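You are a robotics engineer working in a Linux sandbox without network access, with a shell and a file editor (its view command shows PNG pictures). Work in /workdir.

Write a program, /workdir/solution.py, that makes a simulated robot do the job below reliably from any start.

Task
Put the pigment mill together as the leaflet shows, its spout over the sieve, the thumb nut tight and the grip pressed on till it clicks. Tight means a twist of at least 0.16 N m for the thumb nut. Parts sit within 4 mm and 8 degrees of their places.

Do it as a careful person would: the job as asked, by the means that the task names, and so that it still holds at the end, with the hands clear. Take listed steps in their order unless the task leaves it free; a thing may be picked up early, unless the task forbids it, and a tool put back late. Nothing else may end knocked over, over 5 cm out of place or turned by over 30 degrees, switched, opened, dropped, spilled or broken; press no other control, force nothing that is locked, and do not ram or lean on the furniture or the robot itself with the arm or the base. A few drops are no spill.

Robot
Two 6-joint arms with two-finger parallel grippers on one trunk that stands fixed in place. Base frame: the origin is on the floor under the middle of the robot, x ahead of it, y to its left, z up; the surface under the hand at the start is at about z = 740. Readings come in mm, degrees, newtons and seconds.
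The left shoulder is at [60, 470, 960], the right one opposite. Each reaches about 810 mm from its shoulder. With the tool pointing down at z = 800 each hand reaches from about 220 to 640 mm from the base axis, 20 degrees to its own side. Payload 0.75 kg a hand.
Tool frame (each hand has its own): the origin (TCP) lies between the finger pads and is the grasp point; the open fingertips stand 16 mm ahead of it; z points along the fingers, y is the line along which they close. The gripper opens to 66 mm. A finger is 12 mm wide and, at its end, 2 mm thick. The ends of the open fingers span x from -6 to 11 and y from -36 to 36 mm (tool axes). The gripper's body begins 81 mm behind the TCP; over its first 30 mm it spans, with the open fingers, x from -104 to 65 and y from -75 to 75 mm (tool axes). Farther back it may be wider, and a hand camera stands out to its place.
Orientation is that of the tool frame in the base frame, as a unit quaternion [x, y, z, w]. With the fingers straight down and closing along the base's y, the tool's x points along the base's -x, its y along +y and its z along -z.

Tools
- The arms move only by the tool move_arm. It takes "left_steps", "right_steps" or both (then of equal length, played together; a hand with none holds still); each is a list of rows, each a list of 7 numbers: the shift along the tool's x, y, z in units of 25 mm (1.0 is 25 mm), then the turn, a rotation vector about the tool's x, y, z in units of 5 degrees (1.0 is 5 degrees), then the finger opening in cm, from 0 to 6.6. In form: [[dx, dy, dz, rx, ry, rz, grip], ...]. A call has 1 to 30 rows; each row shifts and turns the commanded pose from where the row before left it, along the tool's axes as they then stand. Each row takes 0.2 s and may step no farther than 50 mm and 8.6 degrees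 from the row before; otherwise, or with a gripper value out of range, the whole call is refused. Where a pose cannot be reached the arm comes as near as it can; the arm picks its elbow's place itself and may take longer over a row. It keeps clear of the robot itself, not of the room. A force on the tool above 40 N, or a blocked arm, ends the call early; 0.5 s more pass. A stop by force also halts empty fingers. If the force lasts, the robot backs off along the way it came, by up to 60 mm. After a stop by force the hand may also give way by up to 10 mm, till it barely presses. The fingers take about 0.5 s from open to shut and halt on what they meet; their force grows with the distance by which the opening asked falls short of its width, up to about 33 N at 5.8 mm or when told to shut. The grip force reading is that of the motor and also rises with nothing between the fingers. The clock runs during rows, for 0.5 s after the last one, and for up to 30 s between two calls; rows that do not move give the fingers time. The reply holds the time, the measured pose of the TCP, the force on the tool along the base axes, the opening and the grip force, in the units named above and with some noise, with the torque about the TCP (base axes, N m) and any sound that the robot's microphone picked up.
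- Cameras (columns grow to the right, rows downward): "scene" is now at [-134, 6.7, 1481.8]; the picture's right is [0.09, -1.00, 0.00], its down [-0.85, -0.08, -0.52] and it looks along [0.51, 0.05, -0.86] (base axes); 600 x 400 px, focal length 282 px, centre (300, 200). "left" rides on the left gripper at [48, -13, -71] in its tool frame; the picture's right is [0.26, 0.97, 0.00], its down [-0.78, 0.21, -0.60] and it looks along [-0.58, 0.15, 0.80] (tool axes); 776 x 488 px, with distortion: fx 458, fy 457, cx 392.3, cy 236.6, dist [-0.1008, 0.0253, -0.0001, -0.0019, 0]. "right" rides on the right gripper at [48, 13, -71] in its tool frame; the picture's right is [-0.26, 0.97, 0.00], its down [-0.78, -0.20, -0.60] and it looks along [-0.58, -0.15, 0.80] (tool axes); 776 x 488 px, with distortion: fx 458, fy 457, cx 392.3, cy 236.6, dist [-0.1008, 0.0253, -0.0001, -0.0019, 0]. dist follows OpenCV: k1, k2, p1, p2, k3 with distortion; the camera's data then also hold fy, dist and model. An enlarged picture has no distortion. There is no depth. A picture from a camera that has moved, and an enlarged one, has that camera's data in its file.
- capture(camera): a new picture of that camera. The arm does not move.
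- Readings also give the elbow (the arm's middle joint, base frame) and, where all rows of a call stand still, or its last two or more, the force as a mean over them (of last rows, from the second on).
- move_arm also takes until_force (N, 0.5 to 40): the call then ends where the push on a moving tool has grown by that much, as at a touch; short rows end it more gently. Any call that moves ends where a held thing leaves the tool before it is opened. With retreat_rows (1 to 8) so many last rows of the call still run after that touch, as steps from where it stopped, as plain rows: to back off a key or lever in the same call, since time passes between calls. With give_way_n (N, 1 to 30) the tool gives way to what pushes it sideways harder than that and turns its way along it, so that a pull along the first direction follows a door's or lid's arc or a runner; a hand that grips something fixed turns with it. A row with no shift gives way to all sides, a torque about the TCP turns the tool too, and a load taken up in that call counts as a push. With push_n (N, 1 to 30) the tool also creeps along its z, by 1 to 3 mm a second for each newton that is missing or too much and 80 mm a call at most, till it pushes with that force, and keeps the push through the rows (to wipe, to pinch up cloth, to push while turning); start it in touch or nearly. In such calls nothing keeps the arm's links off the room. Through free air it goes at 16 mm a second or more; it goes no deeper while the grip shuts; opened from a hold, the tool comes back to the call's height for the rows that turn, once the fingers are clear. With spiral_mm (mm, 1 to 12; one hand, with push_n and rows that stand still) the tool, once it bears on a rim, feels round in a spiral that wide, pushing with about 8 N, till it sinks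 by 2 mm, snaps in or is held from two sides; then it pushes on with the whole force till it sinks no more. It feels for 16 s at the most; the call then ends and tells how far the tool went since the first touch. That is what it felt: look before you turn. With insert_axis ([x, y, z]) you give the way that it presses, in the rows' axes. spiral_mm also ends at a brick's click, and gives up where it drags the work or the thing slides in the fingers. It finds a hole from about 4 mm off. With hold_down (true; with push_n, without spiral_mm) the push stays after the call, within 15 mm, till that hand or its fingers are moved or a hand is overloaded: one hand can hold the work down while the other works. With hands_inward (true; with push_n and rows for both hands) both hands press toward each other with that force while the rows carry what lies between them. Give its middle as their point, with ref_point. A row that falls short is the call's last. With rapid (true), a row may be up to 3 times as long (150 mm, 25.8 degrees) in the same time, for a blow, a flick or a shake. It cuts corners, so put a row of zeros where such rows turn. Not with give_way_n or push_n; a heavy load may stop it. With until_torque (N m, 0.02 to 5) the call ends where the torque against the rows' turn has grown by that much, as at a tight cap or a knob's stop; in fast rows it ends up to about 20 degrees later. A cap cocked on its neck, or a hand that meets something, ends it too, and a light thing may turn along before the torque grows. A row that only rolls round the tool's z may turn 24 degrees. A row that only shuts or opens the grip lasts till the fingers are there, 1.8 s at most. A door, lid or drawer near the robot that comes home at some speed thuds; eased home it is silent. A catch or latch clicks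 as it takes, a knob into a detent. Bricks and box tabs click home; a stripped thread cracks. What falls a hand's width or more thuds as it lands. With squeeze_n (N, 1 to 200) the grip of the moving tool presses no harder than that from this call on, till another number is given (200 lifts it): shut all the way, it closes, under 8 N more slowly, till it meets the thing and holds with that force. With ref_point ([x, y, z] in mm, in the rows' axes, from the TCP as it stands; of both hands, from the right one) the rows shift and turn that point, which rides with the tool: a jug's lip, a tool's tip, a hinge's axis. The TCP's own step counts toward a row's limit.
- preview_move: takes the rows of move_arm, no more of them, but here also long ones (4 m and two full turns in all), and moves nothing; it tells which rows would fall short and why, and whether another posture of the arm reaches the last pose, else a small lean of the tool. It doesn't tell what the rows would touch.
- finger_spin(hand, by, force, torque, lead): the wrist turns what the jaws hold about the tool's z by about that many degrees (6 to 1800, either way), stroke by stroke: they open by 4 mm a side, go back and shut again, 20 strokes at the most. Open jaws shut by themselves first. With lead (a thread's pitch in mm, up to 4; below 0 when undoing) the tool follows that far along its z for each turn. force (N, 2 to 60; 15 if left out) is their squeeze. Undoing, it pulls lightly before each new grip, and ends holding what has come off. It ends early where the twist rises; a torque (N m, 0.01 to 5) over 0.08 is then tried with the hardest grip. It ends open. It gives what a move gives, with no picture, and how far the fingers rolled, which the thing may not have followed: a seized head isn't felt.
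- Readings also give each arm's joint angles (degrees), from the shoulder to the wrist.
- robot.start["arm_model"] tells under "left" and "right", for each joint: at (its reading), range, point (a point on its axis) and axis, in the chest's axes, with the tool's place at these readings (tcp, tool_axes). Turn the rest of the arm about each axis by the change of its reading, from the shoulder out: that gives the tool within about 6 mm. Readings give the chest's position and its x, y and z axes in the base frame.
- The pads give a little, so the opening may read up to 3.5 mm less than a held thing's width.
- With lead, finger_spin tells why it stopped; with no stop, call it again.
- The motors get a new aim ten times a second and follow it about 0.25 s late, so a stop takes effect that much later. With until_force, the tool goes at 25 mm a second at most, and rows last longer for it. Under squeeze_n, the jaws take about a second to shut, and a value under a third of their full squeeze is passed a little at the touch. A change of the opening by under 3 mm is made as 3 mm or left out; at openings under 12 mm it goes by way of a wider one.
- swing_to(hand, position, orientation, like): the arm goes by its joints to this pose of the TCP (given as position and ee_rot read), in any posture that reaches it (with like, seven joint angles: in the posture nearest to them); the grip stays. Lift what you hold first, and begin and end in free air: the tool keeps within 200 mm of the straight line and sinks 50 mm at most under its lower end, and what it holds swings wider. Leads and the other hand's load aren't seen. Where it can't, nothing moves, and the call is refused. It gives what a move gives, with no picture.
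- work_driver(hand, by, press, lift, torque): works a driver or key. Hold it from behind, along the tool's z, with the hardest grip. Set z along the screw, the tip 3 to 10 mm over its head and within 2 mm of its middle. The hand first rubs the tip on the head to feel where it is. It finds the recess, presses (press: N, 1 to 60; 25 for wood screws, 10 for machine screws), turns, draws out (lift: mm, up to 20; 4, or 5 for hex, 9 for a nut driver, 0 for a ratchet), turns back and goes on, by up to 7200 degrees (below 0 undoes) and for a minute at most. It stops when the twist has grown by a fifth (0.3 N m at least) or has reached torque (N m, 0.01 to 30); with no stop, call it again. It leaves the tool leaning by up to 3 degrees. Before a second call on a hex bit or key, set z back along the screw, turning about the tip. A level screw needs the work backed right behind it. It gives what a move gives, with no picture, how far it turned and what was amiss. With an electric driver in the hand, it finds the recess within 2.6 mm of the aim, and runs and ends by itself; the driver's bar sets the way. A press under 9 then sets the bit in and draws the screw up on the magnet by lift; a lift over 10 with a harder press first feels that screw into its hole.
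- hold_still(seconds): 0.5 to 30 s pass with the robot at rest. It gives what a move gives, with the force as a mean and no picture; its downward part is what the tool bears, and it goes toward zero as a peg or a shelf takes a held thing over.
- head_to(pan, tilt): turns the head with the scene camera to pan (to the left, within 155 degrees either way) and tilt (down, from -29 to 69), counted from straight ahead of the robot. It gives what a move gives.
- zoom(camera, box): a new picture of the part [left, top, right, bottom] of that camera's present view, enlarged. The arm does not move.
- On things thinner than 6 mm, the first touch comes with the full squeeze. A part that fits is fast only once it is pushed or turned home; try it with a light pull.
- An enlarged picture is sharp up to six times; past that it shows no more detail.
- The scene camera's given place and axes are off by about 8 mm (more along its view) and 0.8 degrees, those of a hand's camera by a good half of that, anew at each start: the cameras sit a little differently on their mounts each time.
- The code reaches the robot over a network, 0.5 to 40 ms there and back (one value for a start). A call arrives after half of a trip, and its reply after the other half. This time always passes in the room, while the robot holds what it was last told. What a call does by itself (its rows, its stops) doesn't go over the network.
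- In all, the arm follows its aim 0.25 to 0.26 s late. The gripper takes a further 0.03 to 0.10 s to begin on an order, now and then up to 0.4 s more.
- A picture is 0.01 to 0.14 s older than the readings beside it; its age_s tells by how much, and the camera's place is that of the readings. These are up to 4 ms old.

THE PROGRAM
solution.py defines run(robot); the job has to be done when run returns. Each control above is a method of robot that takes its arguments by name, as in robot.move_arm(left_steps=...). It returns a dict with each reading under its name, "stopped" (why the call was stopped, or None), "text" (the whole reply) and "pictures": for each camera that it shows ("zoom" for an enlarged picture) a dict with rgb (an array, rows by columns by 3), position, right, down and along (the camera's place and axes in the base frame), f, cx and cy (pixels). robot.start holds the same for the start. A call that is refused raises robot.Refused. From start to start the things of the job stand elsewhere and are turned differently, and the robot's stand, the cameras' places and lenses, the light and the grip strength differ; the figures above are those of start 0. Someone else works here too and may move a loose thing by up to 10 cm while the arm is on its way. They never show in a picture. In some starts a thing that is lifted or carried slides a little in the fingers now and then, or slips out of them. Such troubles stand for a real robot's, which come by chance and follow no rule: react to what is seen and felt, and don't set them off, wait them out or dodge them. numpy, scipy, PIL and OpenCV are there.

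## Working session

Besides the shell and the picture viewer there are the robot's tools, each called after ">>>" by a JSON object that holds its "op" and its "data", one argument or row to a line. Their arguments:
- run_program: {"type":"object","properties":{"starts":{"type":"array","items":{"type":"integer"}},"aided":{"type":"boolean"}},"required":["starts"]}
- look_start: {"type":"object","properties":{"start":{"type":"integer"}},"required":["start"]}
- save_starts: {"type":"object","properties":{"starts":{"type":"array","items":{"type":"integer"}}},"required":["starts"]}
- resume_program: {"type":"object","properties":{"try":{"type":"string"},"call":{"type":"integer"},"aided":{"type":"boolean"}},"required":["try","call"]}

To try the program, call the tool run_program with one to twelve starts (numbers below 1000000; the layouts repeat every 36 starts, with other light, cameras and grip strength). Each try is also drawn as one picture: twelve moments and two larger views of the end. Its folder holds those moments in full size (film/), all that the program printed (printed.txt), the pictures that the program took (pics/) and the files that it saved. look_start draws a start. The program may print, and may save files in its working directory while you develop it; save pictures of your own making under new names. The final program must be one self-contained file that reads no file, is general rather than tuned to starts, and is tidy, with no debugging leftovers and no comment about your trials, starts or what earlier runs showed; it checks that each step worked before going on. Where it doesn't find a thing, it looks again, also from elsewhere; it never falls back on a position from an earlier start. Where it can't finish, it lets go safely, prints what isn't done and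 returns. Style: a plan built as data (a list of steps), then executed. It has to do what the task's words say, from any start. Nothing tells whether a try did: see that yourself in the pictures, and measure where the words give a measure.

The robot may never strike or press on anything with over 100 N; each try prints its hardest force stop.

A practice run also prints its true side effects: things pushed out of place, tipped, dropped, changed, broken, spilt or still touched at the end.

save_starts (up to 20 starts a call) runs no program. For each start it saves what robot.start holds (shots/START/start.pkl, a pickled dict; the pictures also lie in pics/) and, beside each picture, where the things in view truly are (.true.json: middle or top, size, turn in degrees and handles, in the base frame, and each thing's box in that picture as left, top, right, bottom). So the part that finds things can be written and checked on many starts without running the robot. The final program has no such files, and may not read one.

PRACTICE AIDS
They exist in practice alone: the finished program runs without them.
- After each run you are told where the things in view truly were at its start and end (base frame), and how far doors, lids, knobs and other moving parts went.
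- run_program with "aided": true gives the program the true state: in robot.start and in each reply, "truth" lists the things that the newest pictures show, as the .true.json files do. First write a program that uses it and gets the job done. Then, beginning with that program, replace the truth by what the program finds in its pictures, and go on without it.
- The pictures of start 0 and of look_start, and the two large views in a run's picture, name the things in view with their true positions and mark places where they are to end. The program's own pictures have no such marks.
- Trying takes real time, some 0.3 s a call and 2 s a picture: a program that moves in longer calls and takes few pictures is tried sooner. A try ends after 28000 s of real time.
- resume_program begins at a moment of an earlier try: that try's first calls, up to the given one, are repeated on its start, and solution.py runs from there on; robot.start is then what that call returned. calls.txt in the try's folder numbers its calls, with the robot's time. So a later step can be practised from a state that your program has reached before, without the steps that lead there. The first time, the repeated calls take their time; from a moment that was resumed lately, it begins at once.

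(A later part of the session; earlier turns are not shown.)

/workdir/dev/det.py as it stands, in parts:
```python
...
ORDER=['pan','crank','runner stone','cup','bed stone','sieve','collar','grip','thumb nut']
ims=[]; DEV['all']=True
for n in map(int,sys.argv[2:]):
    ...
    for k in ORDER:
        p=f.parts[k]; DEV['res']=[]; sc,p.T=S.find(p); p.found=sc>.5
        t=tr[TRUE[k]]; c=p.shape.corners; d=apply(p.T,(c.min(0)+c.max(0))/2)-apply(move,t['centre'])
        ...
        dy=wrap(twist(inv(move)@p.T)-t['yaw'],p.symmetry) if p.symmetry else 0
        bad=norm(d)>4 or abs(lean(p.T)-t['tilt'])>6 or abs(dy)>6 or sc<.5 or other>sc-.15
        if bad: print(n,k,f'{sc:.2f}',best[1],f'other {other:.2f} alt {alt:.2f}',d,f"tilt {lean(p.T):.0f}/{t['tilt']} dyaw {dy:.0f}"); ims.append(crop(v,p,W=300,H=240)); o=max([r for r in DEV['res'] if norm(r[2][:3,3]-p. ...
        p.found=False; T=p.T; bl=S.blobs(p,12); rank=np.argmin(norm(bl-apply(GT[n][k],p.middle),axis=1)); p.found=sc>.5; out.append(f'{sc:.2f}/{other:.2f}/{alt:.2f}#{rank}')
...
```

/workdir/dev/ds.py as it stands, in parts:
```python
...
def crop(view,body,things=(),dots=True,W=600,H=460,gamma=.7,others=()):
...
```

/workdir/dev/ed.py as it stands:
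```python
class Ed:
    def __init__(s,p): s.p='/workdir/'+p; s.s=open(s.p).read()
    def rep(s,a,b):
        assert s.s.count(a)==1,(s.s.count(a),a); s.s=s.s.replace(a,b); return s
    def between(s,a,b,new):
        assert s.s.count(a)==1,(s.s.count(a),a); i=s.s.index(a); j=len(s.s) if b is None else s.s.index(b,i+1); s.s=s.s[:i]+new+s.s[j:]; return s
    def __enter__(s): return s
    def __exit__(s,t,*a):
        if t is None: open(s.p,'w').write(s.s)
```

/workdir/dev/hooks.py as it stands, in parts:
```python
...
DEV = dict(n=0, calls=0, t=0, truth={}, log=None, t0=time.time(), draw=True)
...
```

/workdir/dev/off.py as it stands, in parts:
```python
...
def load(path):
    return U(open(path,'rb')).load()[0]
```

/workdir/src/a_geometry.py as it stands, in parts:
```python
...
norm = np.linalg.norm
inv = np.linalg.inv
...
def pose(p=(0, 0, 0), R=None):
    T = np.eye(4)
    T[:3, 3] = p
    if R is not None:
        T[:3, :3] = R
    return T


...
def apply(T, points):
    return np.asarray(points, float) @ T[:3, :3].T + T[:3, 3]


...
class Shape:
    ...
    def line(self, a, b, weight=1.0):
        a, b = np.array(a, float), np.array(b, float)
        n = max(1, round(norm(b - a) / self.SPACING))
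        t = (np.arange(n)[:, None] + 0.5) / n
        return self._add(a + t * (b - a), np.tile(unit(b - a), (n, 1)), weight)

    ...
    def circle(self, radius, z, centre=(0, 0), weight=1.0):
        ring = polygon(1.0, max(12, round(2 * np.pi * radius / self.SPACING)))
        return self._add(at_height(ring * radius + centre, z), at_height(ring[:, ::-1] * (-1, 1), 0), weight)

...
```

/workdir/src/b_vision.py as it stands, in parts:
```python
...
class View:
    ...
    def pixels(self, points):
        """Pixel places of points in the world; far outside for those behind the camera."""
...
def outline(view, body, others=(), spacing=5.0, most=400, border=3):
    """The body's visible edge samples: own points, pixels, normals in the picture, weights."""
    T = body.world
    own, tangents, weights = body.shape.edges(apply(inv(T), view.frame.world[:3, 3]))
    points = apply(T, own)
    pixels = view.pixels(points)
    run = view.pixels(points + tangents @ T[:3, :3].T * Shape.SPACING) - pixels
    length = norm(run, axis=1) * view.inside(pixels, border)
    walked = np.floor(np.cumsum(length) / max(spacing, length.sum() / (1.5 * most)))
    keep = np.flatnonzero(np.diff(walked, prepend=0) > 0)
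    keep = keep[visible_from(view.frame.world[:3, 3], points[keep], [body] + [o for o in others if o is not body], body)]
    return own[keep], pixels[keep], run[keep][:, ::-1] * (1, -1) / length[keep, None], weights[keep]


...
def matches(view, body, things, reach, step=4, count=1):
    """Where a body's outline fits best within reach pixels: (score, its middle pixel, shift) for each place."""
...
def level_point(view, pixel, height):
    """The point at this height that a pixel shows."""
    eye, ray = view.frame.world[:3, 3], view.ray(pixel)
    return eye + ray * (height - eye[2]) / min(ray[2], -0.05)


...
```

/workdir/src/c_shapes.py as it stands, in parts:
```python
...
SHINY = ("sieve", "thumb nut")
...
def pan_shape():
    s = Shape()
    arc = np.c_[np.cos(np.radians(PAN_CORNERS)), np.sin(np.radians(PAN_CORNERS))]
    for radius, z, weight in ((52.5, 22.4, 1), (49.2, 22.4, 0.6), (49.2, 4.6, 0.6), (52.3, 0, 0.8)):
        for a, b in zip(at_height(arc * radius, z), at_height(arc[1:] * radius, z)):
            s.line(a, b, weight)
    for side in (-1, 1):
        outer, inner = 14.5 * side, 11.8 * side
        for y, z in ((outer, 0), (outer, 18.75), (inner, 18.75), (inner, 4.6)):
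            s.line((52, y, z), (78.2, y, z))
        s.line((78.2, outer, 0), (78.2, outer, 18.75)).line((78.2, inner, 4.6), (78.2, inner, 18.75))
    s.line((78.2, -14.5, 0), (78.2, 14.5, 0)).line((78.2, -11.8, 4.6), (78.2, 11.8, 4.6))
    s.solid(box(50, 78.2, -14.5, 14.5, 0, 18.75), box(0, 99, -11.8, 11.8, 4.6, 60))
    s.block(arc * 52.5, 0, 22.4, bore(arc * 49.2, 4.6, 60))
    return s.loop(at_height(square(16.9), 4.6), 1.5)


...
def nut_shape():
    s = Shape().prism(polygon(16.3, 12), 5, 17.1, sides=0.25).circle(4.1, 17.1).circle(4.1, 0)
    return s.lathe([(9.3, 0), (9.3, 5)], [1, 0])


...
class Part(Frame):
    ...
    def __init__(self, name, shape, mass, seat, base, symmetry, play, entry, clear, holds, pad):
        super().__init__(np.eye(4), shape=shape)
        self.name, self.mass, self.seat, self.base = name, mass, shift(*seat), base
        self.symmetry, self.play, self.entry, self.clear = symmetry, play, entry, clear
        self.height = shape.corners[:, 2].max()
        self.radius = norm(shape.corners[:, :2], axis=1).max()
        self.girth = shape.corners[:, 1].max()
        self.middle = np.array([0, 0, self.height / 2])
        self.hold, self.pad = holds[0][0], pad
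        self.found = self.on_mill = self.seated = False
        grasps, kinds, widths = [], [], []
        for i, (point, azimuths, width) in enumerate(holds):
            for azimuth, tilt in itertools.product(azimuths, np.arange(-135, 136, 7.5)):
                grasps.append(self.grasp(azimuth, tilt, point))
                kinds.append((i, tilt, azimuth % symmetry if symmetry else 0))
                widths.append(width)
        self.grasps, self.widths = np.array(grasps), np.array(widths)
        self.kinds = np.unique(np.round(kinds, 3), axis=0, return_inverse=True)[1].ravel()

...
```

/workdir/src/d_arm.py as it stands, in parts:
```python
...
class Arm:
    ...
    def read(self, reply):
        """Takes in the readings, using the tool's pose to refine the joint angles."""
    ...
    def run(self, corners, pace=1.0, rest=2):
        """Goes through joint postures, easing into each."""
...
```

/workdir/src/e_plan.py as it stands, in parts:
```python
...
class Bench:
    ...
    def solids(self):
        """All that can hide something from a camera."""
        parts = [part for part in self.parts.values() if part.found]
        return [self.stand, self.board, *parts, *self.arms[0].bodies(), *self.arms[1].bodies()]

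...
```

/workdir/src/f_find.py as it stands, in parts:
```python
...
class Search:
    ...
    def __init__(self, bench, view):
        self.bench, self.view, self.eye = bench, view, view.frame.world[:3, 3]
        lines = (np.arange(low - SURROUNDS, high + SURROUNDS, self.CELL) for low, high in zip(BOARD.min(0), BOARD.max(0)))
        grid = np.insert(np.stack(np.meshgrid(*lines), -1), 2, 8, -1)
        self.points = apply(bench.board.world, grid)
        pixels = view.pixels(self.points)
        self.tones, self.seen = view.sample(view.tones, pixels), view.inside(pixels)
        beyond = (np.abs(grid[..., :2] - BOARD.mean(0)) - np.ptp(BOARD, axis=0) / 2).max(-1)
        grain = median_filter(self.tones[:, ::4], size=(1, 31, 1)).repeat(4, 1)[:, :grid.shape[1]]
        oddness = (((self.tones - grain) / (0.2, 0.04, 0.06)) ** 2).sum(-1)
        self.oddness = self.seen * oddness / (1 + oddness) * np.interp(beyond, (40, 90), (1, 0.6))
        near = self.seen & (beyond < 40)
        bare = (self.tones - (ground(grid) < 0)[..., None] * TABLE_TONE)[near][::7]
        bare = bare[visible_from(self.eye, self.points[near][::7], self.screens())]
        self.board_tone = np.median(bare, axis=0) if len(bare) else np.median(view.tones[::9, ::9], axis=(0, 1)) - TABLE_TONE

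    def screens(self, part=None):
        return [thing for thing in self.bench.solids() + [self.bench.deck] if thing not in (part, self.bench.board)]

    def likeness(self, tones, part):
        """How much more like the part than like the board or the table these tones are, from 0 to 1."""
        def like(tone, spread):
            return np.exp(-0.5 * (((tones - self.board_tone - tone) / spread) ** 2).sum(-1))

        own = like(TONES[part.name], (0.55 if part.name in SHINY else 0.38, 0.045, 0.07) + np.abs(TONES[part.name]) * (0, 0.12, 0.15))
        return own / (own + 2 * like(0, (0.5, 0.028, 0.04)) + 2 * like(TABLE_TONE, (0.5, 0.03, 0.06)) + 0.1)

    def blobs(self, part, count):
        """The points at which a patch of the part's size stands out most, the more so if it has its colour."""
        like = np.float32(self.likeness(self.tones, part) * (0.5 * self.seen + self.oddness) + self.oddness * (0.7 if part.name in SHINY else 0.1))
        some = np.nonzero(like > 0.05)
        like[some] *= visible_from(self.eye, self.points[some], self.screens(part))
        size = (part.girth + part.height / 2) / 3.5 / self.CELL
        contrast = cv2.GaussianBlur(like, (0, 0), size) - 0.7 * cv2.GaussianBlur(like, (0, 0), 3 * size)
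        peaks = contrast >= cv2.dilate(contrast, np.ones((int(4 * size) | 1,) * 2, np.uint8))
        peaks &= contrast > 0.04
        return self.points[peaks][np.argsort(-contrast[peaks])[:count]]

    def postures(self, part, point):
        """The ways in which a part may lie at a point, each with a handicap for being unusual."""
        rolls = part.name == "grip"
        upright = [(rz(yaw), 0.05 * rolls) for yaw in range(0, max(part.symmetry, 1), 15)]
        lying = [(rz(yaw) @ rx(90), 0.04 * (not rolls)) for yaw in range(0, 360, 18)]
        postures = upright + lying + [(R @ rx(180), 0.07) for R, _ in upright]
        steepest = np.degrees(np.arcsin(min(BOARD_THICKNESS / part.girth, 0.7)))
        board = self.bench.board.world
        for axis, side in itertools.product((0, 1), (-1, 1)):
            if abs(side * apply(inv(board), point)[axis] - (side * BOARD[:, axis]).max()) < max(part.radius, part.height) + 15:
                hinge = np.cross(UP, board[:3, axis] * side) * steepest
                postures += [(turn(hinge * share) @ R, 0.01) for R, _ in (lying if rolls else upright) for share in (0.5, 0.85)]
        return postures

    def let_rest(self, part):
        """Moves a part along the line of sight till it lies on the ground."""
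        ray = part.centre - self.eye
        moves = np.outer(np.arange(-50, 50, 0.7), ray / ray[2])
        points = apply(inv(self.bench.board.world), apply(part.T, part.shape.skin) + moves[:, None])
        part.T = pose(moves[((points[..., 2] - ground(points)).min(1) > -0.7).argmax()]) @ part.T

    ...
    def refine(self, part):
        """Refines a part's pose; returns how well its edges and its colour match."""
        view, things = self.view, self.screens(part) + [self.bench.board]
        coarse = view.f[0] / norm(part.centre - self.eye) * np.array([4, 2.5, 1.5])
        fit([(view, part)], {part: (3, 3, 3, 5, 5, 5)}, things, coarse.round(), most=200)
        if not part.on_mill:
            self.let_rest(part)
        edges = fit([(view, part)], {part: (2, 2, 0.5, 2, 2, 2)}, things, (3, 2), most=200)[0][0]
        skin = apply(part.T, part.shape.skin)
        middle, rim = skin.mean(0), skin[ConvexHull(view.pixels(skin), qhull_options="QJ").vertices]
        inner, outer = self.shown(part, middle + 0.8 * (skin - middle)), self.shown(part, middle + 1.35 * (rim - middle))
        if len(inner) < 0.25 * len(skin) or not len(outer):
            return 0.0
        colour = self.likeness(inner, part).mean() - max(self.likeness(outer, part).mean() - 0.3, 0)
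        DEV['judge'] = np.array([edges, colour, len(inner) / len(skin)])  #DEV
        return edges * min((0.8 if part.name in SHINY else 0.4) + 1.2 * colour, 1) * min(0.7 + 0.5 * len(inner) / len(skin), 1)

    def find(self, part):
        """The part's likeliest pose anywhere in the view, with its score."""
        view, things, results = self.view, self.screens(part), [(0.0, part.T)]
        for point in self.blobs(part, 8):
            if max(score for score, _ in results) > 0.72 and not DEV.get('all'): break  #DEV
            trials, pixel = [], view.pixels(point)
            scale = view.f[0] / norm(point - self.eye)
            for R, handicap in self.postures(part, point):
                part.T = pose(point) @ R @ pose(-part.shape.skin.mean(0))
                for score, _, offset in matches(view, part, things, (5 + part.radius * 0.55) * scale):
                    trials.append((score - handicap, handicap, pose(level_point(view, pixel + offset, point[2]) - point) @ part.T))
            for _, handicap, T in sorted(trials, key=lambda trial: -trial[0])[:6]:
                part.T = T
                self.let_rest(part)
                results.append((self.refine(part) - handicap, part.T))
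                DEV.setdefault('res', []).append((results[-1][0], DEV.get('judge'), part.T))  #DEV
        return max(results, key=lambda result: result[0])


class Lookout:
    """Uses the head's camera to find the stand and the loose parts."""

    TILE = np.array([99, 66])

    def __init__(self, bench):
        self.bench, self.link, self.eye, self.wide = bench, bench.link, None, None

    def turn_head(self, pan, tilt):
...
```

View /tmp/m.jpg

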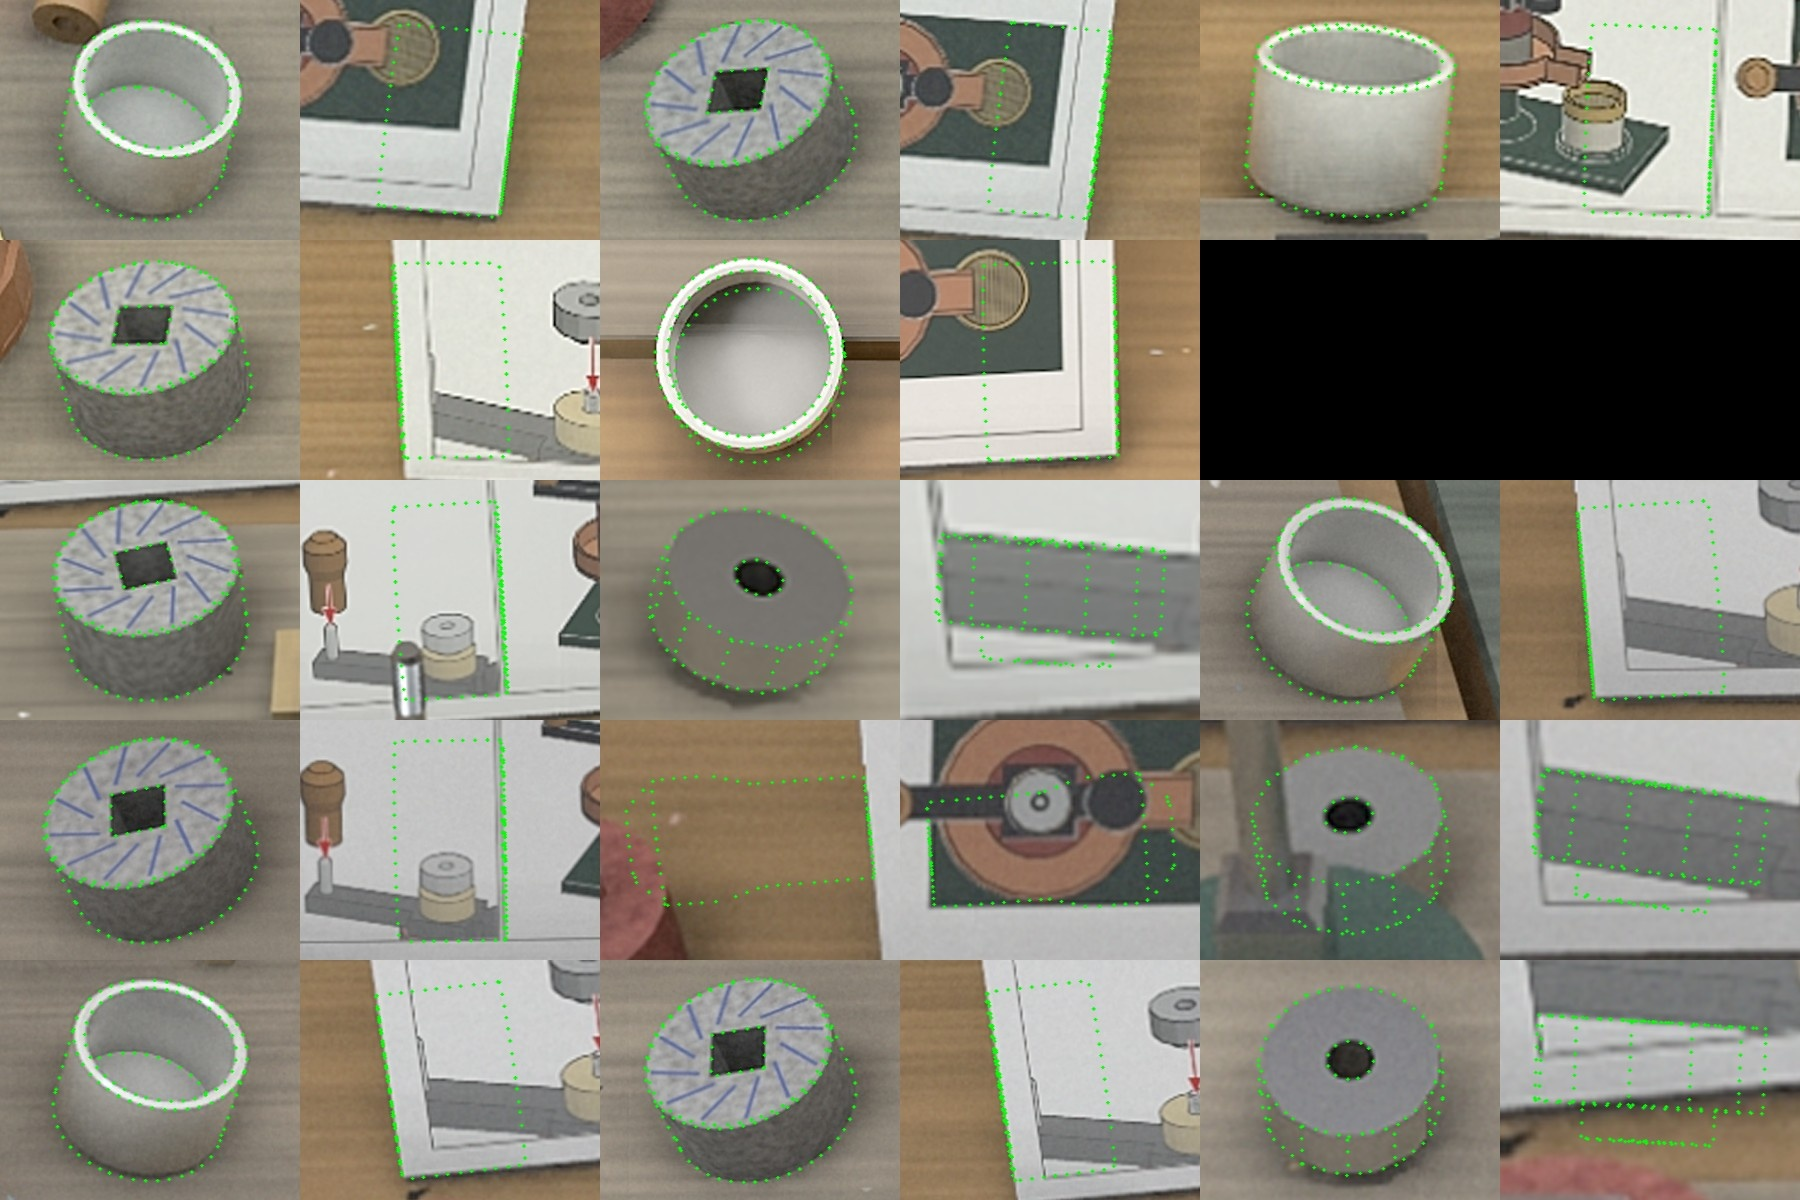

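```bash
cd /workdir; python3 - <<'E'
import json,glob
for n in range(20):
    T={t['name']:t for t in json.load(open(f'shots/{n}/pics/000_scene.true.json'))['things']}
    l=T.get('mill leaflet'); s=T['mill stand']['centre']
    if l: print(n,[l['centre'][i]-s[i] for i in range(2)],l['size'],l['yaw'],l['tilt'])
E
python3 - <<'E'
exec(open('/workdir/dev/ed.py').read())
with Ed('src/c_shapes.py') as e:
    e.rep("sides=0.25).circle(4.1, 17.1).circle(4.1, 0)","sides=0.15).circle(4.1, 17.1, weight=2.5).circle(4.1, 0, weight=2.5)")
with Ed('src/b_vision.py') as e:
    e.rep('''    return own[keep], pixels[keep], run[keep][:, ::-1] * (1, -1) / length[keep, None], weights[keep]
''','''    tangents, apart = run[keep] / length[keep, None], pixels[keep] - pixels[keep, None]
    along, across = np.einsum("ijk,ik->ij", apart, tangents), np.einsum("ijk,ik->ij", apart, tangents[:, ::-1] * (1, -1))
    crowd = (np.maximum(1 - np.abs(along) / spacing, 0) * (np.abs(across) < 1.5)).sum(1)
    return own[keep], pixels[keep], tangents[:, ::-1] * (1, -1), weights[keep] / crowd
''')
    e.rep('''    walked = np.floor(np.cumsum(length) / max(spacing, length.sum() / (1.5 * most)))
''','''    spacing = max(spacing, length.sum() / (1.5 * most))
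    walked = np.floor(np.cumsum(length) / spacing)
''')
    e.rep('''    """The body's visible edge samples: own points, pixels, normals in the picture, weights."""''','''    """The body's visible edge samples: own points, pixels, normals in the picture, weights (shared where edges coincide)."""''')
with Ed('src/f_find.py') as e:
    e.rep("oddness / (1 + oddness) * np.interp(beyond, (40, 90), (1, 0.6))\n","oddness / (1 + oddness)\n        self.odds = self.seen * self.odds_at(self.points)\n")
    e.rep("self.oddness = self.seen * oddness","self.oddness = oddness")
    e.rep('''    def screens(self, part=None):
        return [thing for thing in self.bench.solids() + [self.bench.deck] if''','''    def odds_at(self, points):
        """Less than one behind the board, where the leaflet shows pictures of the parts."""
        x, y, _ = np.moveaxis(apply(inv(self.bench.board.world), points), -1, 0)
        return 1 - np.interp(y, (125, 165), (0, 0.5)) * (np.abs(x - 30) < 230)

    def screens(self, part=None):
        return [thing for thing in self.bench.solids() + [self.bench.deck, self.bench.brackets] if''')
    e.rep('''np.float32(self.likeness(self.tones, part) * (0.5 * self.seen + self.oddness) + self.oddness * (0.7 if part.name in SHINY else 0.1))
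''','''self.likeness(self.tones, part) * (0.5 + self.oddness) + self.oddness * (0.7 if part.name in SHINY else 0.1)
        like = np.float32(like * self.odds)
''')
    e.rep('''                results.append((self.refine(part) - handicap, part.T))''','''                results.append((self.refine(part) * self.odds_at(part.centre) ** 0.35 - handicap, part.T))''')
with Ed('dev/det.py') as e:
    e.rep("or other>sc-.15","or other>sc-.2")
E
export OMP_NUM_THREADS=1 OPENBLAS_NUM_THREADS=1; python3 dev/det.py a $(seq 36 45) > /tmp/a.txt 2>&1 & python3 dev/det.py b $(seq 46 55) > /tmp/b.txt 2>&1; wait; cat /tmp/a.txt /tmp/b.txt
```

```text
4 [247.0, 27.0] [420.0, 193.0, 265.0] -86.0 0
9 [270.0, 0.0] [420.0, 193.0, 265.0] -85.0 0
13 [262.0, -15.0] [420.0, 193.0, 265.0] -84.0 0
15 [259.0, 8.0] [420.0, 193.0, 265.0] -84.0 0
36 31s 0.84/0.17/0.00#0 0.72/0.24/0.54#2 0.89/0.30/0.67#0 0.77/0.44/0.51#0 0.82/0.34/0.77#0 0.91/0.35/0.66#1 0.88/0.34/0.81#0 0.73/0.38/0.45#0 0.73/0.47/0.58#0
37 33s 0.86/0.16/0.67#0 0.71/0.19/0.48#0 0.84/0.24/0.62#0 0.88/0.45/0.74#0 0.78/0.33/0.74#0 0.90/0.30/0.41#1 0.80/0.27/0.71#0 0.80/0.37/0.54#0 0.78/0.44/0.53#0
38 35s 0.81/0.18/0.00#0 0.70/0.22/0.51#1 0.79/0.23/0.00#0 0.86/0.46/0.60#0 0.78/0.35/0.73#0 0.82/0.34/0.44#1 0.86/0.29/0.80#0 0.78/0.40/0.42#0 0.78/0.43/0.62#1
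39 sieve 0.30 [0.3 0.5 1. ] other 0.29 alt 0.25 [151.45 385.26   6.15] tilt 5/23 dyaw 0
    other [0.36 0.11 1.  ] [414.76  45.4  787.86] 91.0
39 30s 0.72/0.16/0.63#0 0.74/0.19/0.54#0 0.87/0.26/0.64#0 0.87/0.46/0.64#0 0.80/0.39/0.78#0 0.30/0.29/0.25#10 0.85/0.23/0.78#0 0.86/0.28/0.35#0 0.79/0.46/0.62#1
40 thumb nut 0.71 [0.71 0.51 1.  ] other 0.57 alt 0.54 [-0.13 -0.14  0.61] tilt 1/0 dyaw 0
    other [0.61 0.62 1.  ] [734.88 240.69 755.71] 86.0
40 38s 0.70/0.15/0.00#0 0.74/0.39/0.53#0 0.88/0.18/0.65#0 0.86/0.45/0.61#1 0.81/0.51/0.75#0 0.91/0.34/0.58#1 0.88/0.29/0.81#0 0.56/0.30/0.55#1 0.71/0.57/0.54#0
41 thumb nut 0.67 [0.67 0.62 1.  ] other 0.49 alt 0.60 [-0.45  0.    0.65] tilt 2/0 dyaw 0
    other [0.53 0.18 1.  ] [707.65 207.42 745.68] 39.0
41 34s 0.80/0.16/0.00#0 0.68/0.18/0.48#1 0.77/0.20/0.00#0 0.84/0.43/0.63#0 0.76/0.35/0.72#0 0.89/0.31/0.62#1 0.82/0.35/0.78#0 0.81/0.30/0.37#0 0.67/0.49/0.60#0
42 35s 0.84/0.16/0.58#0 0.73/0.22/0.51#0 0.86/0.17/0.62#0 0.82/0.42/0.59#2 0.81/0.34/0.00#0 0.70/0.32/0.31#1 0.85/0.41/0.78#0 0.83/0.33/0.51#0 0.69/0.47/0.59#0
43 39s 0.84/0.16/0.00#0 0.73/0.27/0.53#2 0.89/0.28/0.66#0 0.76/0.46/0.49#0 0.81/0.37/0.75#0 0.91/0.34/0.43#1 0.89/0.23/0.82#0 0.77/0.33/0.35#2 0.77/0.41/0.63#0
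44 41s 0.80/0.12/0.00#0 0.70/0.22/0.50#0 0.88/0.17/0.61#0 0.86/0.46/0.73#0 0.76/0.35/0.72#0 0.86/0.25/0.57#1 0.85/0.35/0.78#0 0.74/0.37/0.40#0 0.78/0.46/0.62#2
45 40s 0.85/0.13/0.70#0 0.77/0.41/0.52#0 0.90/0.18/0.62#0 0.81/0.44/0.45#0 0.82/0.47/0.71#1 0.91/0.30/0.63#2 0.86/0.23/0.78#0 0.79/0.30/0.37#0 0.74/0.43/0.56#2
46 thumb nut 0.70 [0.71 0.66 1.  ] other 0.62 alt 0.49 [-1.41  0.58  0.59] tilt 46/46 dyaw 0
    other [0.65 0.19 1.  ] [598.63  83.96 747.25] 45.0
46 29s 0.85/0.16/0.63#0 0.75/0.20/0.53#0 0.88/0.23/0.67#0 0.89/0.46/0.75#0 0.76/0.38/0.71#0 0.81/0.34/0.45#1 0.82/0.33/0.35#0 0.84/0.41/0.35#0 0.70/0.62/0.49#1
47 29s 0.81/0.12/0.00#0 0.72/0.15/0.52#0 0.89/0.23/0.66#0 0.89/0.43/0.71#1 0.79/0.35/0.76#0 0.92/0.29/0.59#2 0.88/0.29/0.79#0 0.79/0.31/0.62#0 0.71/0.43/0.33#0
48 39s 0.87/0.16/0.64#0 0.75/0.15/0.54#0 0.90/0.19/0.63#0 0.86/0.40/0.71#1 0.78/0.26/0.72#0 0.92/0.32/0.61#1 0.89/0.24/0.85#0 0.80/0.30/0.40#0 0.66/0.36/0.36#2
49 36s 0.87/0.11/0.76#0 0.77/0.28/0.55#1 0.89/0.20/0.64#0 0.88/0.42/0.60#0 0.80/0.35/0.75#0 0.92/0.27/0.62#2 0.88/0.25/0.85#0 0.76/0.27/0.39#0 0.71/0.45/0.36#1
50 36s 0.85/0.11/0.65#0 0.77/0.29/0.53#1 0.89/0.19/0.62#0 0.87/0.40/0.72#0 0.78/0.33/0.70#0 0.92/0.35/0.64#1 0.80/0.20/0.44#0 0.82/0.32/0.37#0 0.81/0.35/0.39#0
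51 34s 0.83/0.15/0.59#0 0.74/0.18/0.52#0 0.84/0.18/0.65#0 0.88/0.45/0.73#0 0.77/0.34/0.70#0 0.91/0.31/0.59#1 0.88/0.26/0.79#0 0.73/0.33/0.40#0 0.70/0.49/0.27#0
52 34s 0.84/0.19/0.62#0 0.71/0.29/0.52#1 0.84/0.19/0.62#0 0.85/0.46/0.59#1 0.75/0.33/0.69#0 0.89/0.30/0.58#2 0.84/0.25/0.77#0 0.71/0.28/0.23#5 0.74/0.48/0.57#0
53 thumb nut 0.80 [0.81 0.71 1.  ] other 0.34 alt 0.44 [ 0.47 -1.53  0.56] tilt 33/22 dyaw 0
    other [0.38 0.62 1.  ] [724.78 226.33 755.43] 86.0
53 35s 0.86/0.15/0.56#0 0.74/0.25/0.51#1 0.91/0.22/0.66#0 0.88/0.53/0.73#0 0.78/0.37/0.72#0 0.92/0.32/0.42#2 0.87/0.33/0.80#0 0.79/0.44/0.43#0 0.80/0.34/0.44#2
54 pan 0.65 [0.72 0.76 1.  ] other 0.16 alt 0.63 [ 4.26 -2.27  0.17] tilt 180/0 dyaw -147
    other [0.26 0.19 1.  ] [740.67 291.69 740.97] 1.0
54 43s 0.65/0.16/0.63#0 0.71/0.34/0.50#0 0.87/0.16/0.63#0 0.87/0.46/0.73#0 0.78/0.33/0.75#0 0.91/0.29/0.62#1 0.84/0.26/0.78#0 0.83/0.40/0.63#0 0.80/0.49/0.63#0
55 thumb nut 0.84 [0.85 0.74 1.  ] other 0.39 alt 0.29 [ 0.25 -0.5   0.74] tilt 31/19 dyaw 0
    other [0.49 0.01 1.  ] [ 639.84 -117.04  758.29] 44.0
55 40s 0.88/0.15/0.72#0 0.76/0.32/0.53#0 0.87/0.20/0.67#0 0.87/0.42/0.72#0 0.78/0.36/0.76#0 0.91/0.29/0.66#1 0.81/0.29/0.26#0 0.81/0.43/0.52#0 0.84/0.39/0.29#0
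```

```bash
cd /workdir; python3 - <<'E'
exec(open('/workdir/dev/ed.py').read())
with Ed('src/f_find.py') as e:
    e.between('''        size = (part.girth + part.height / 2) / 3.5''','''        peaks &= ''','''        size = int((max(part.girth, part.height / 2) + 4) / self.CELL)
        disc = cv2.getStructuringElement(cv2.MORPH_ELLIPSE, (2 * size + 1,) * 2)
        contrast = cv2.filter2D(cv2.GaussianBlur(like, (0, 0), 1.5), -1, disc / disc.sum()) - 0.8 * cv2.GaussianBlur(like, (0, 0), 1.8 * size)
        peaks = contrast >= cv2.dilate(contrast, disc)
''')
    e.rep("contrast > 0.04","contrast > 0.025")
    e.between('    def find(self, part):','class Lookout','''    def match_near(self, part, point, reach):
        """The best (score, pose) for a part whose middle is within reach mm of a point."""
        view, things, trials, results = self.view, self.screens(part), [], [(0.0, part.T)]
        pixel, pixels = view.pixels(point), reach * view.f[0] / norm(point - self.eye)
        for R, handicap in self.postures(part, point):
            part.T = pose(point) @ R @ pose(-part.middle)
            for score, _, offset in matches(view, part, things, pixels, step=4 if pixels > 12 else 2):
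                trials.append((score - handicap, handicap, pose(level_point(view, pixel + offset, point[2]) - point) @ part.T))
        for _, handicap, T in sorted(trials, key=lambda trial: -trial[0])[:5]:
            part.T = T
            self.let_rest(part)
            score = self.refine(part) * self.odds_at(part.centre) ** 0.35 - handicap
            results.append((score * 0.8 ** sum(norm(part.centre - place) < 15 for place in part.missed_at), part.T))
            DEV.setdefault('res', []).append((results[-1][0], DEV.get('judge'), part.T))  #DEV
        return max(results, key=lambda result: result[0])

    def find(self, part):
        """Looks for a part all over the view; returns whether it was found."""
        known, best = part.T, (0.0, part.T)
        for point in self.blobs(part, 8):
            best = max(best, self.match_near(part, point, 6 + 0.7 * part.radius), key=lambda result: result[0])
            if best[0] > 0.7:
                if DEV.get('all'): continue  #DEV
                break
        if best[0] > 0.4:
            best = max(best, self.match_near(part, apply(best[1], part.middle), 3), key=lambda result: result[0])
        part.T = best[1] if best[0] > 0.5 else known
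        DEV['score'] = best[0]  #DEV
        return best[0] > 0.5


''')
with Ed('src/c_shapes.py') as e:
    e.rep('''        self.found = self.on_mill = self.seated = False
''','''        self.found = self.on_mill = self.seated = False
        self.missed_at = []
''')
with Ed('dev/det.py') as e:
    e.rep("sc,p.T=S.find(p); p.found=sc>.5","p.found=S.find(p); sc=DEV['score']")
    e.rep("DEV['all']=True","DEV['all']=False")
    e.rep("key=lambda r:r[0]); ims.append(crop(v,Frame","key=lambda r:r[0],default=(0,0,p.T)); ims.append(crop(v,Frame")
E
export OMP_NUM_THREADS=1 OPENBLAS_NUM_THREADS=1; python3 dev/det.py a $(seq 36 45) > /tmp/a.txt 2>&1 & python3 dev/det.py b $(seq 46 55) > /tmp/b.txt 2>&1; wait; cat /tmp/a.txt /tmp/b.txt
```

```text
36 11s 0.76/0.00/0.00#0 0.72/0.00/0.54#0 0.89/0.00/0.68#0 0.76/0.00/0.47#0 0.83/0.00/0.77#0 0.92/0.00/0.66#0 0.90/0.00/0.83#0 0.73/0.00/0.46#0 0.74/0.00/0.58#0
37 11s 0.85/0.00/0.67#0 0.70/0.00/0.48#2 0.86/0.00/0.61#0 0.88/0.00/0.74#0 0.76/0.00/0.74#0 0.90/0.00/0.66#0 0.79/0.00/0.71#0 0.80/0.00/0.55#0 0.78/0.00/0.52#0
38 16s 0.62/0.18/0.00#0 0.70/0.00/0.51#1 0.80/0.00/0.00#0 0.87/0.00/0.60#0 0.79/0.00/0.74#0 0.82/0.24/0.45#1 0.86/0.00/0.79#0 0.78/0.00/0.42#0 0.79/0.00/0.61#0
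39 10s 0.85/0.00/0.63#0 0.74/0.00/0.53#0 0.87/0.00/0.65#0 0.90/0.00/0.68#0 0.82/0.00/0.76#0 0.74/0.28/0.47#1 0.85/0.00/0.78#0 0.86/0.00/0.35#0 0.78/0.00/0.63#0
40 15s 0.71/0.00/0.00#0 0.74/0.00/0.53#2 0.89/0.00/0.65#0 0.87/0.46/0.62#1 0.81/0.00/0.76#0 0.91/0.00/0.60#0 0.89/0.00/0.81#0 0.70/0.26/0.55#1 0.71/0.46/0.54#1
41 20s 0.80/0.00/0.00#0 0.69/0.18/0.48#2 0.77/0.00/0.00#0 0.84/0.00/0.63#0 0.77/0.00/0.72#0 0.88/0.00/0.62#0 0.82/0.00/0.76#0 0.81/0.00/0.37#0 0.68/0.45/0.60#0
42 14s 0.85/0.00/0.59#0 0.73/0.00/0.51#1 0.86/0.00/0.61#0 0.84/0.42/0.60#1 0.81/0.00/0.00#0 0.70/0.27/0.32#0 0.84/0.00/0.78#0 0.83/0.00/0.51#0 0.69/0.44/0.59#0
43 14s 0.79/0.00/0.00#0 0.73/0.00/0.53#3 0.89/0.00/0.65#0 0.76/0.00/0.49#0 0.80/0.00/0.76#0 0.91/0.00/0.64#0 0.89/0.00/0.83#0 0.77/0.31/0.36#2 0.76/0.00/0.63#0
44 18s 0.80/0.00/0.00#0 0.71/0.18/0.50#0 0.88/0.00/0.62#0 0.86/0.00/0.72#0 0.75/0.00/0.70#0 0.87/0.00/0.39#0 0.86/0.00/0.78#0 0.74/0.00/0.40#0 0.79/0.00/0.63#0
45 17s 0.85/0.00/0.61#0 0.77/0.00/0.52#0 0.90/0.00/0.62#0 0.82/0.00/0.45#0 0.82/0.00/0.71#0 0.91/0.00/0.63#0 0.86/0.00/0.78#0 0.79/0.00/0.38#0 0.74/0.27/0.56#2
46 thumb nut 0.66 [0.67 0.66 1.  ] other 0.61 alt 0.48 [-1.36  0.57  0.61] tilt 46/46 dyaw 0
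    other [0.63 0.2  1.  ] [597.83  95.29 747.65] 45.0
46 15s 0.86/0.00/0.63#0 0.75/0.00/0.53#1 0.88/0.00/0.67#0 0.90/0.00/0.74#0 0.77/0.00/0.71#0 0.81/0.00/0.47#0 0.82/0.00/0.32#0 0.84/0.00/0.38#0 0.66/0.61/0.48#0
47 13s 0.81/0.00/0.00#0 0.72/0.00/0.52#1 0.88/0.00/0.66#0 0.87/0.40/0.73#1 0.80/0.00/0.76#0 0.93/0.00/0.62#0 0.88/0.00/0.79#0 0.80/0.00/0.63#0 0.71/0.00/0.31#0
48 17s 0.87/0.00/0.69#0 0.76/0.00/0.54#1 0.90/0.00/0.62#0 0.83/0.41/0.70#1 0.79/0.00/0.74#0 0.92/0.00/0.63#0 0.89/0.00/0.82#0 0.79/0.00/0.40#0 0.66/0.36/0.36#5
49 13s 0.88/0.00/0.75#0 0.77/0.00/0.54#0 0.90/0.00/0.65#0 0.88/0.00/0.71#0 0.81/0.00/0.75#0 0.92/0.00/0.63#0 0.88/0.00/0.83#0 0.77/0.21/0.40#1 0.71/0.00/0.33#0
50 16s 0.84/0.00/0.65#0 0.77/0.00/0.53#2 0.89/0.00/0.63#0 0.87/0.00/0.76#0 0.78/0.00/0.70#0 0.92/0.00/0.64#0 0.80/0.00/0.42#0 0.82/0.00/0.37#0 0.81/0.00/0.39#0
51 13s 0.84/0.00/0.60#0 0.75/0.00/0.52#2 0.84/0.00/0.65#0 0.88/0.00/0.74#0 0.78/0.00/0.72#0 0.91/0.00/0.65#0 0.86/0.00/0.80#0 0.73/0.25/0.44#0 0.69/0.49/0.31#0
52 14s 0.84/0.00/0.63#0 0.72/0.00/0.51#0 0.84/0.00/0.62#0 0.85/0.34/0.69#1 0.75/0.00/0.69#0 0.89/0.00/0.57#0 0.88/0.00/0.81#0 0.70/0.27/0.35#5 0.74/0.45/0.57#1
53 thumb nut 0.80 [0.81 0.71 1.  ] other 0.35 alt 0.44 [ 0.5  -1.52  0.54] tilt 33/22 dyaw 0
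    other [0.39 0.19 1.  ] [727.27 249.91 756.42] 92.0
53 11s 0.87/0.00/0.00#0 0.74/0.00/0.51#1 0.91/0.00/0.66#0 0.85/0.00/0.73#0 0.78/0.00/0.73#0 0.92/0.00/0.66#0 0.87/0.00/0.82#0 0.79/0.00/0.44#0 0.80/0.35/0.44#1
54 pan 0.65 [0.65 0.77 1.  ] other 0.13 alt 0.65 [ 4.29 -2.26 -0.09] tilt 0/0 dyaw -19
    other [0.23 0.14 1.  ] [455.08 336.4  755.18] 4.0
54 22s 0.65/0.13/0.65#0 0.71/0.00/0.50#1 0.87/0.00/0.61#0 0.86/0.00/0.63#0 0.79/0.00/0.75#0 0.92/0.00/0.64#0 0.85/0.00/0.78#0 0.82/0.00/0.62#0 0.81/0.00/0.62#0
55 thumb nut 0.85 [0.86 0.74 1.  ] other 0.00 alt 0.46 [ 0.45 -0.54  0.43] tilt 31/19 dyaw 0
    other 0 [345.07 -71.74 744.14] 31.0
55 12s 0.88/0.00/0.72#0 0.76/0.00/0.53#0 0.88/0.00/0.67#0 0.87/0.00/0.72#0 0.79/0.00/0.76#0 0.91/0.00/0.66#0 0.81/0.00/0.26#0 0.82/0.27/0.54#1 0.85/0.00/0.46#0
```

```bash
cd /workdir; python3 - <<'E'
exec(open('/workdir/dev/ed.py').read())
with Ed('src/f_find.py') as e:
    e.rep("def postures(self, part, point):","def postures(self, part, point, step):")
    e.rep("for yaw in range(0, max(part.symmetry, 1), 15)]","for yaw in range(0, max(part.symmetry, 1), step)]")
    e.rep("in self.postures(part, point):","in self.postures(part, point, 15 if reach > 5 else 5):")
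    e.rep("step=4 if pixels > 12 else 2","step=4 if reach > 5 else 2")
    e.rep("(0.8 if part.name in SHINY else 0.4)","(0.6 if part.name in SHINY else 0.4)")
    e.rep("apply(best[1], part.middle), 3)","apply(best[1], part.middle), 4)")
with Ed('src/c_shapes.py') as e:
    e.rep("s.line((52, y, z), (78.2, y, z))","s.line((52, y, z), (78.2, y, z), 1.6)")
E
export OMP_NUM_THREADS=1 OPENBLAS_NUM_THREADS=1; python3 dev/det.py a $(seq 36 45) > /tmp/a.txt 2>&1 & python3 dev/det.py b $(seq 46 55) > /tmp/b.txt 2>&1; wait; cat /tmp/a.txt /tmp/b.txt | sed 's#/0.[0-9][0-9]/0.[0-9][0-9]##g'
```

```text
36 16s 0.85#0 0.72#0 0.90#0 0.76#0 0.83#0 0.92#0 0.90#0 0.73#0 0.74#0
37 12s 0.86#0 0.70#2 0.86#0 0.88#0 0.77#0 0.90#0 0.79#0 0.80#0 0.78#0
38 14s 0.81#0 0.70#1 0.81#0 0.87#0 0.79#0 0.63#1 0.86#0 0.78#0 0.79#0
39 13s 0.85#0 0.74#0 0.87#0 0.90#0 0.82#0 0.56#1 0.85#0 0.86#0 0.78#0
40 20s 0.78#0 0.74#2 0.89#0 0.87#1 0.81#0 0.91#0 0.89#0 0.70#1 0.71#1
41 17s 0.80#0 0.69#2 0.77#0 0.84#0 0.77#0 0.88#0 0.82#0 0.81#0 0.68#0
42 16s 0.85#0 0.73#1 0.86#0 0.84#1 0.81#0 0.70#0 0.84#0 0.83#0 0.69#0
43 11s 0.84#0 0.73#3 0.89#0 0.76#0 0.81#0 0.91#0 0.89#0 0.77#2 0.76#0
44 16s 0.80#0 0.71#0 0.89#0 0.86#0 0.75#0 0.87#0 0.86#0 0.74#0 0.79#0
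45 16s 0.85#0 0.77#0 0.90#0 0.82#0 0.82#0 0.91#0 0.86#0 0.79#0 0.74#2
46 thumb nut 0.66 [0.67 0.66 1.  ] other 0.50 alt 0.48 [-1.36  0.57  0.61] tilt 46/46 dyaw 0
    other [0.63 0.2  1.  ] [597.83  95.29 747.65] 45.0
46 18s 0.86#0 0.75#1 0.88#0 0.90#0 0.77#0 0.62#0 0.82#0 0.84#0 0.66#0
47 14s 0.81#0 0.72#1 0.88#0 0.87#1 0.80#0 0.93#0 0.88#0 0.80#0 0.71#0
48 14s 0.86#0 0.76#1 0.90#0 0.83#1 0.79#0 0.92#0 0.89#0 0.79#0 0.66#5
49 11s 0.87#0 0.77#0 0.90#0 0.88#0 0.81#0 0.92#0 0.88#0 0.77#1 0.71#0
50 13s 0.84#0 0.77#2 0.89#0 0.87#0 0.78#0 0.92#0 0.80#0 0.82#0 0.81#0
51 15s 0.83#0 0.75#2 0.85#0 0.88#0 0.78#0 0.91#0 0.86#0 0.73#0 0.69#0
52 15s 0.84#0 0.72#0 0.84#0 0.85#1 0.75#0 0.89#0 0.88#0 0.70#5 0.74#1
53 thumb nut 0.80 [0.81 0.71 1.  ] other 0.30 alt 0.42 [ 0.5  -1.52  0.54] tilt 33/22 dyaw 0
    other [0.34 0.62 1.  ] [731.68 227.98 755.72] 88.0
53 12s 0.86#0 0.74#1 0.90#0 0.85#0 0.79#0 0.92#0 0.87#0 0.79#0 0.80#1
54 17s 0.83#0 0.71#1 0.87#0 0.86#0 0.79#0 0.92#0 0.85#0 0.82#0 0.81#0
55 thumb nut 0.85 [0.86 0.74 1.  ] other 0.00 alt 0.45 [ 0.45 -0.54  0.43] tilt 31/19 dyaw 0
    other 0 [345.07 -71.74 744.14] 31.0
55 11s 0.87#0 0.76#0 0.88#0 0.87#0 0.80#0 0.91#0 0.81#0 0.82#1 0.85#0
```

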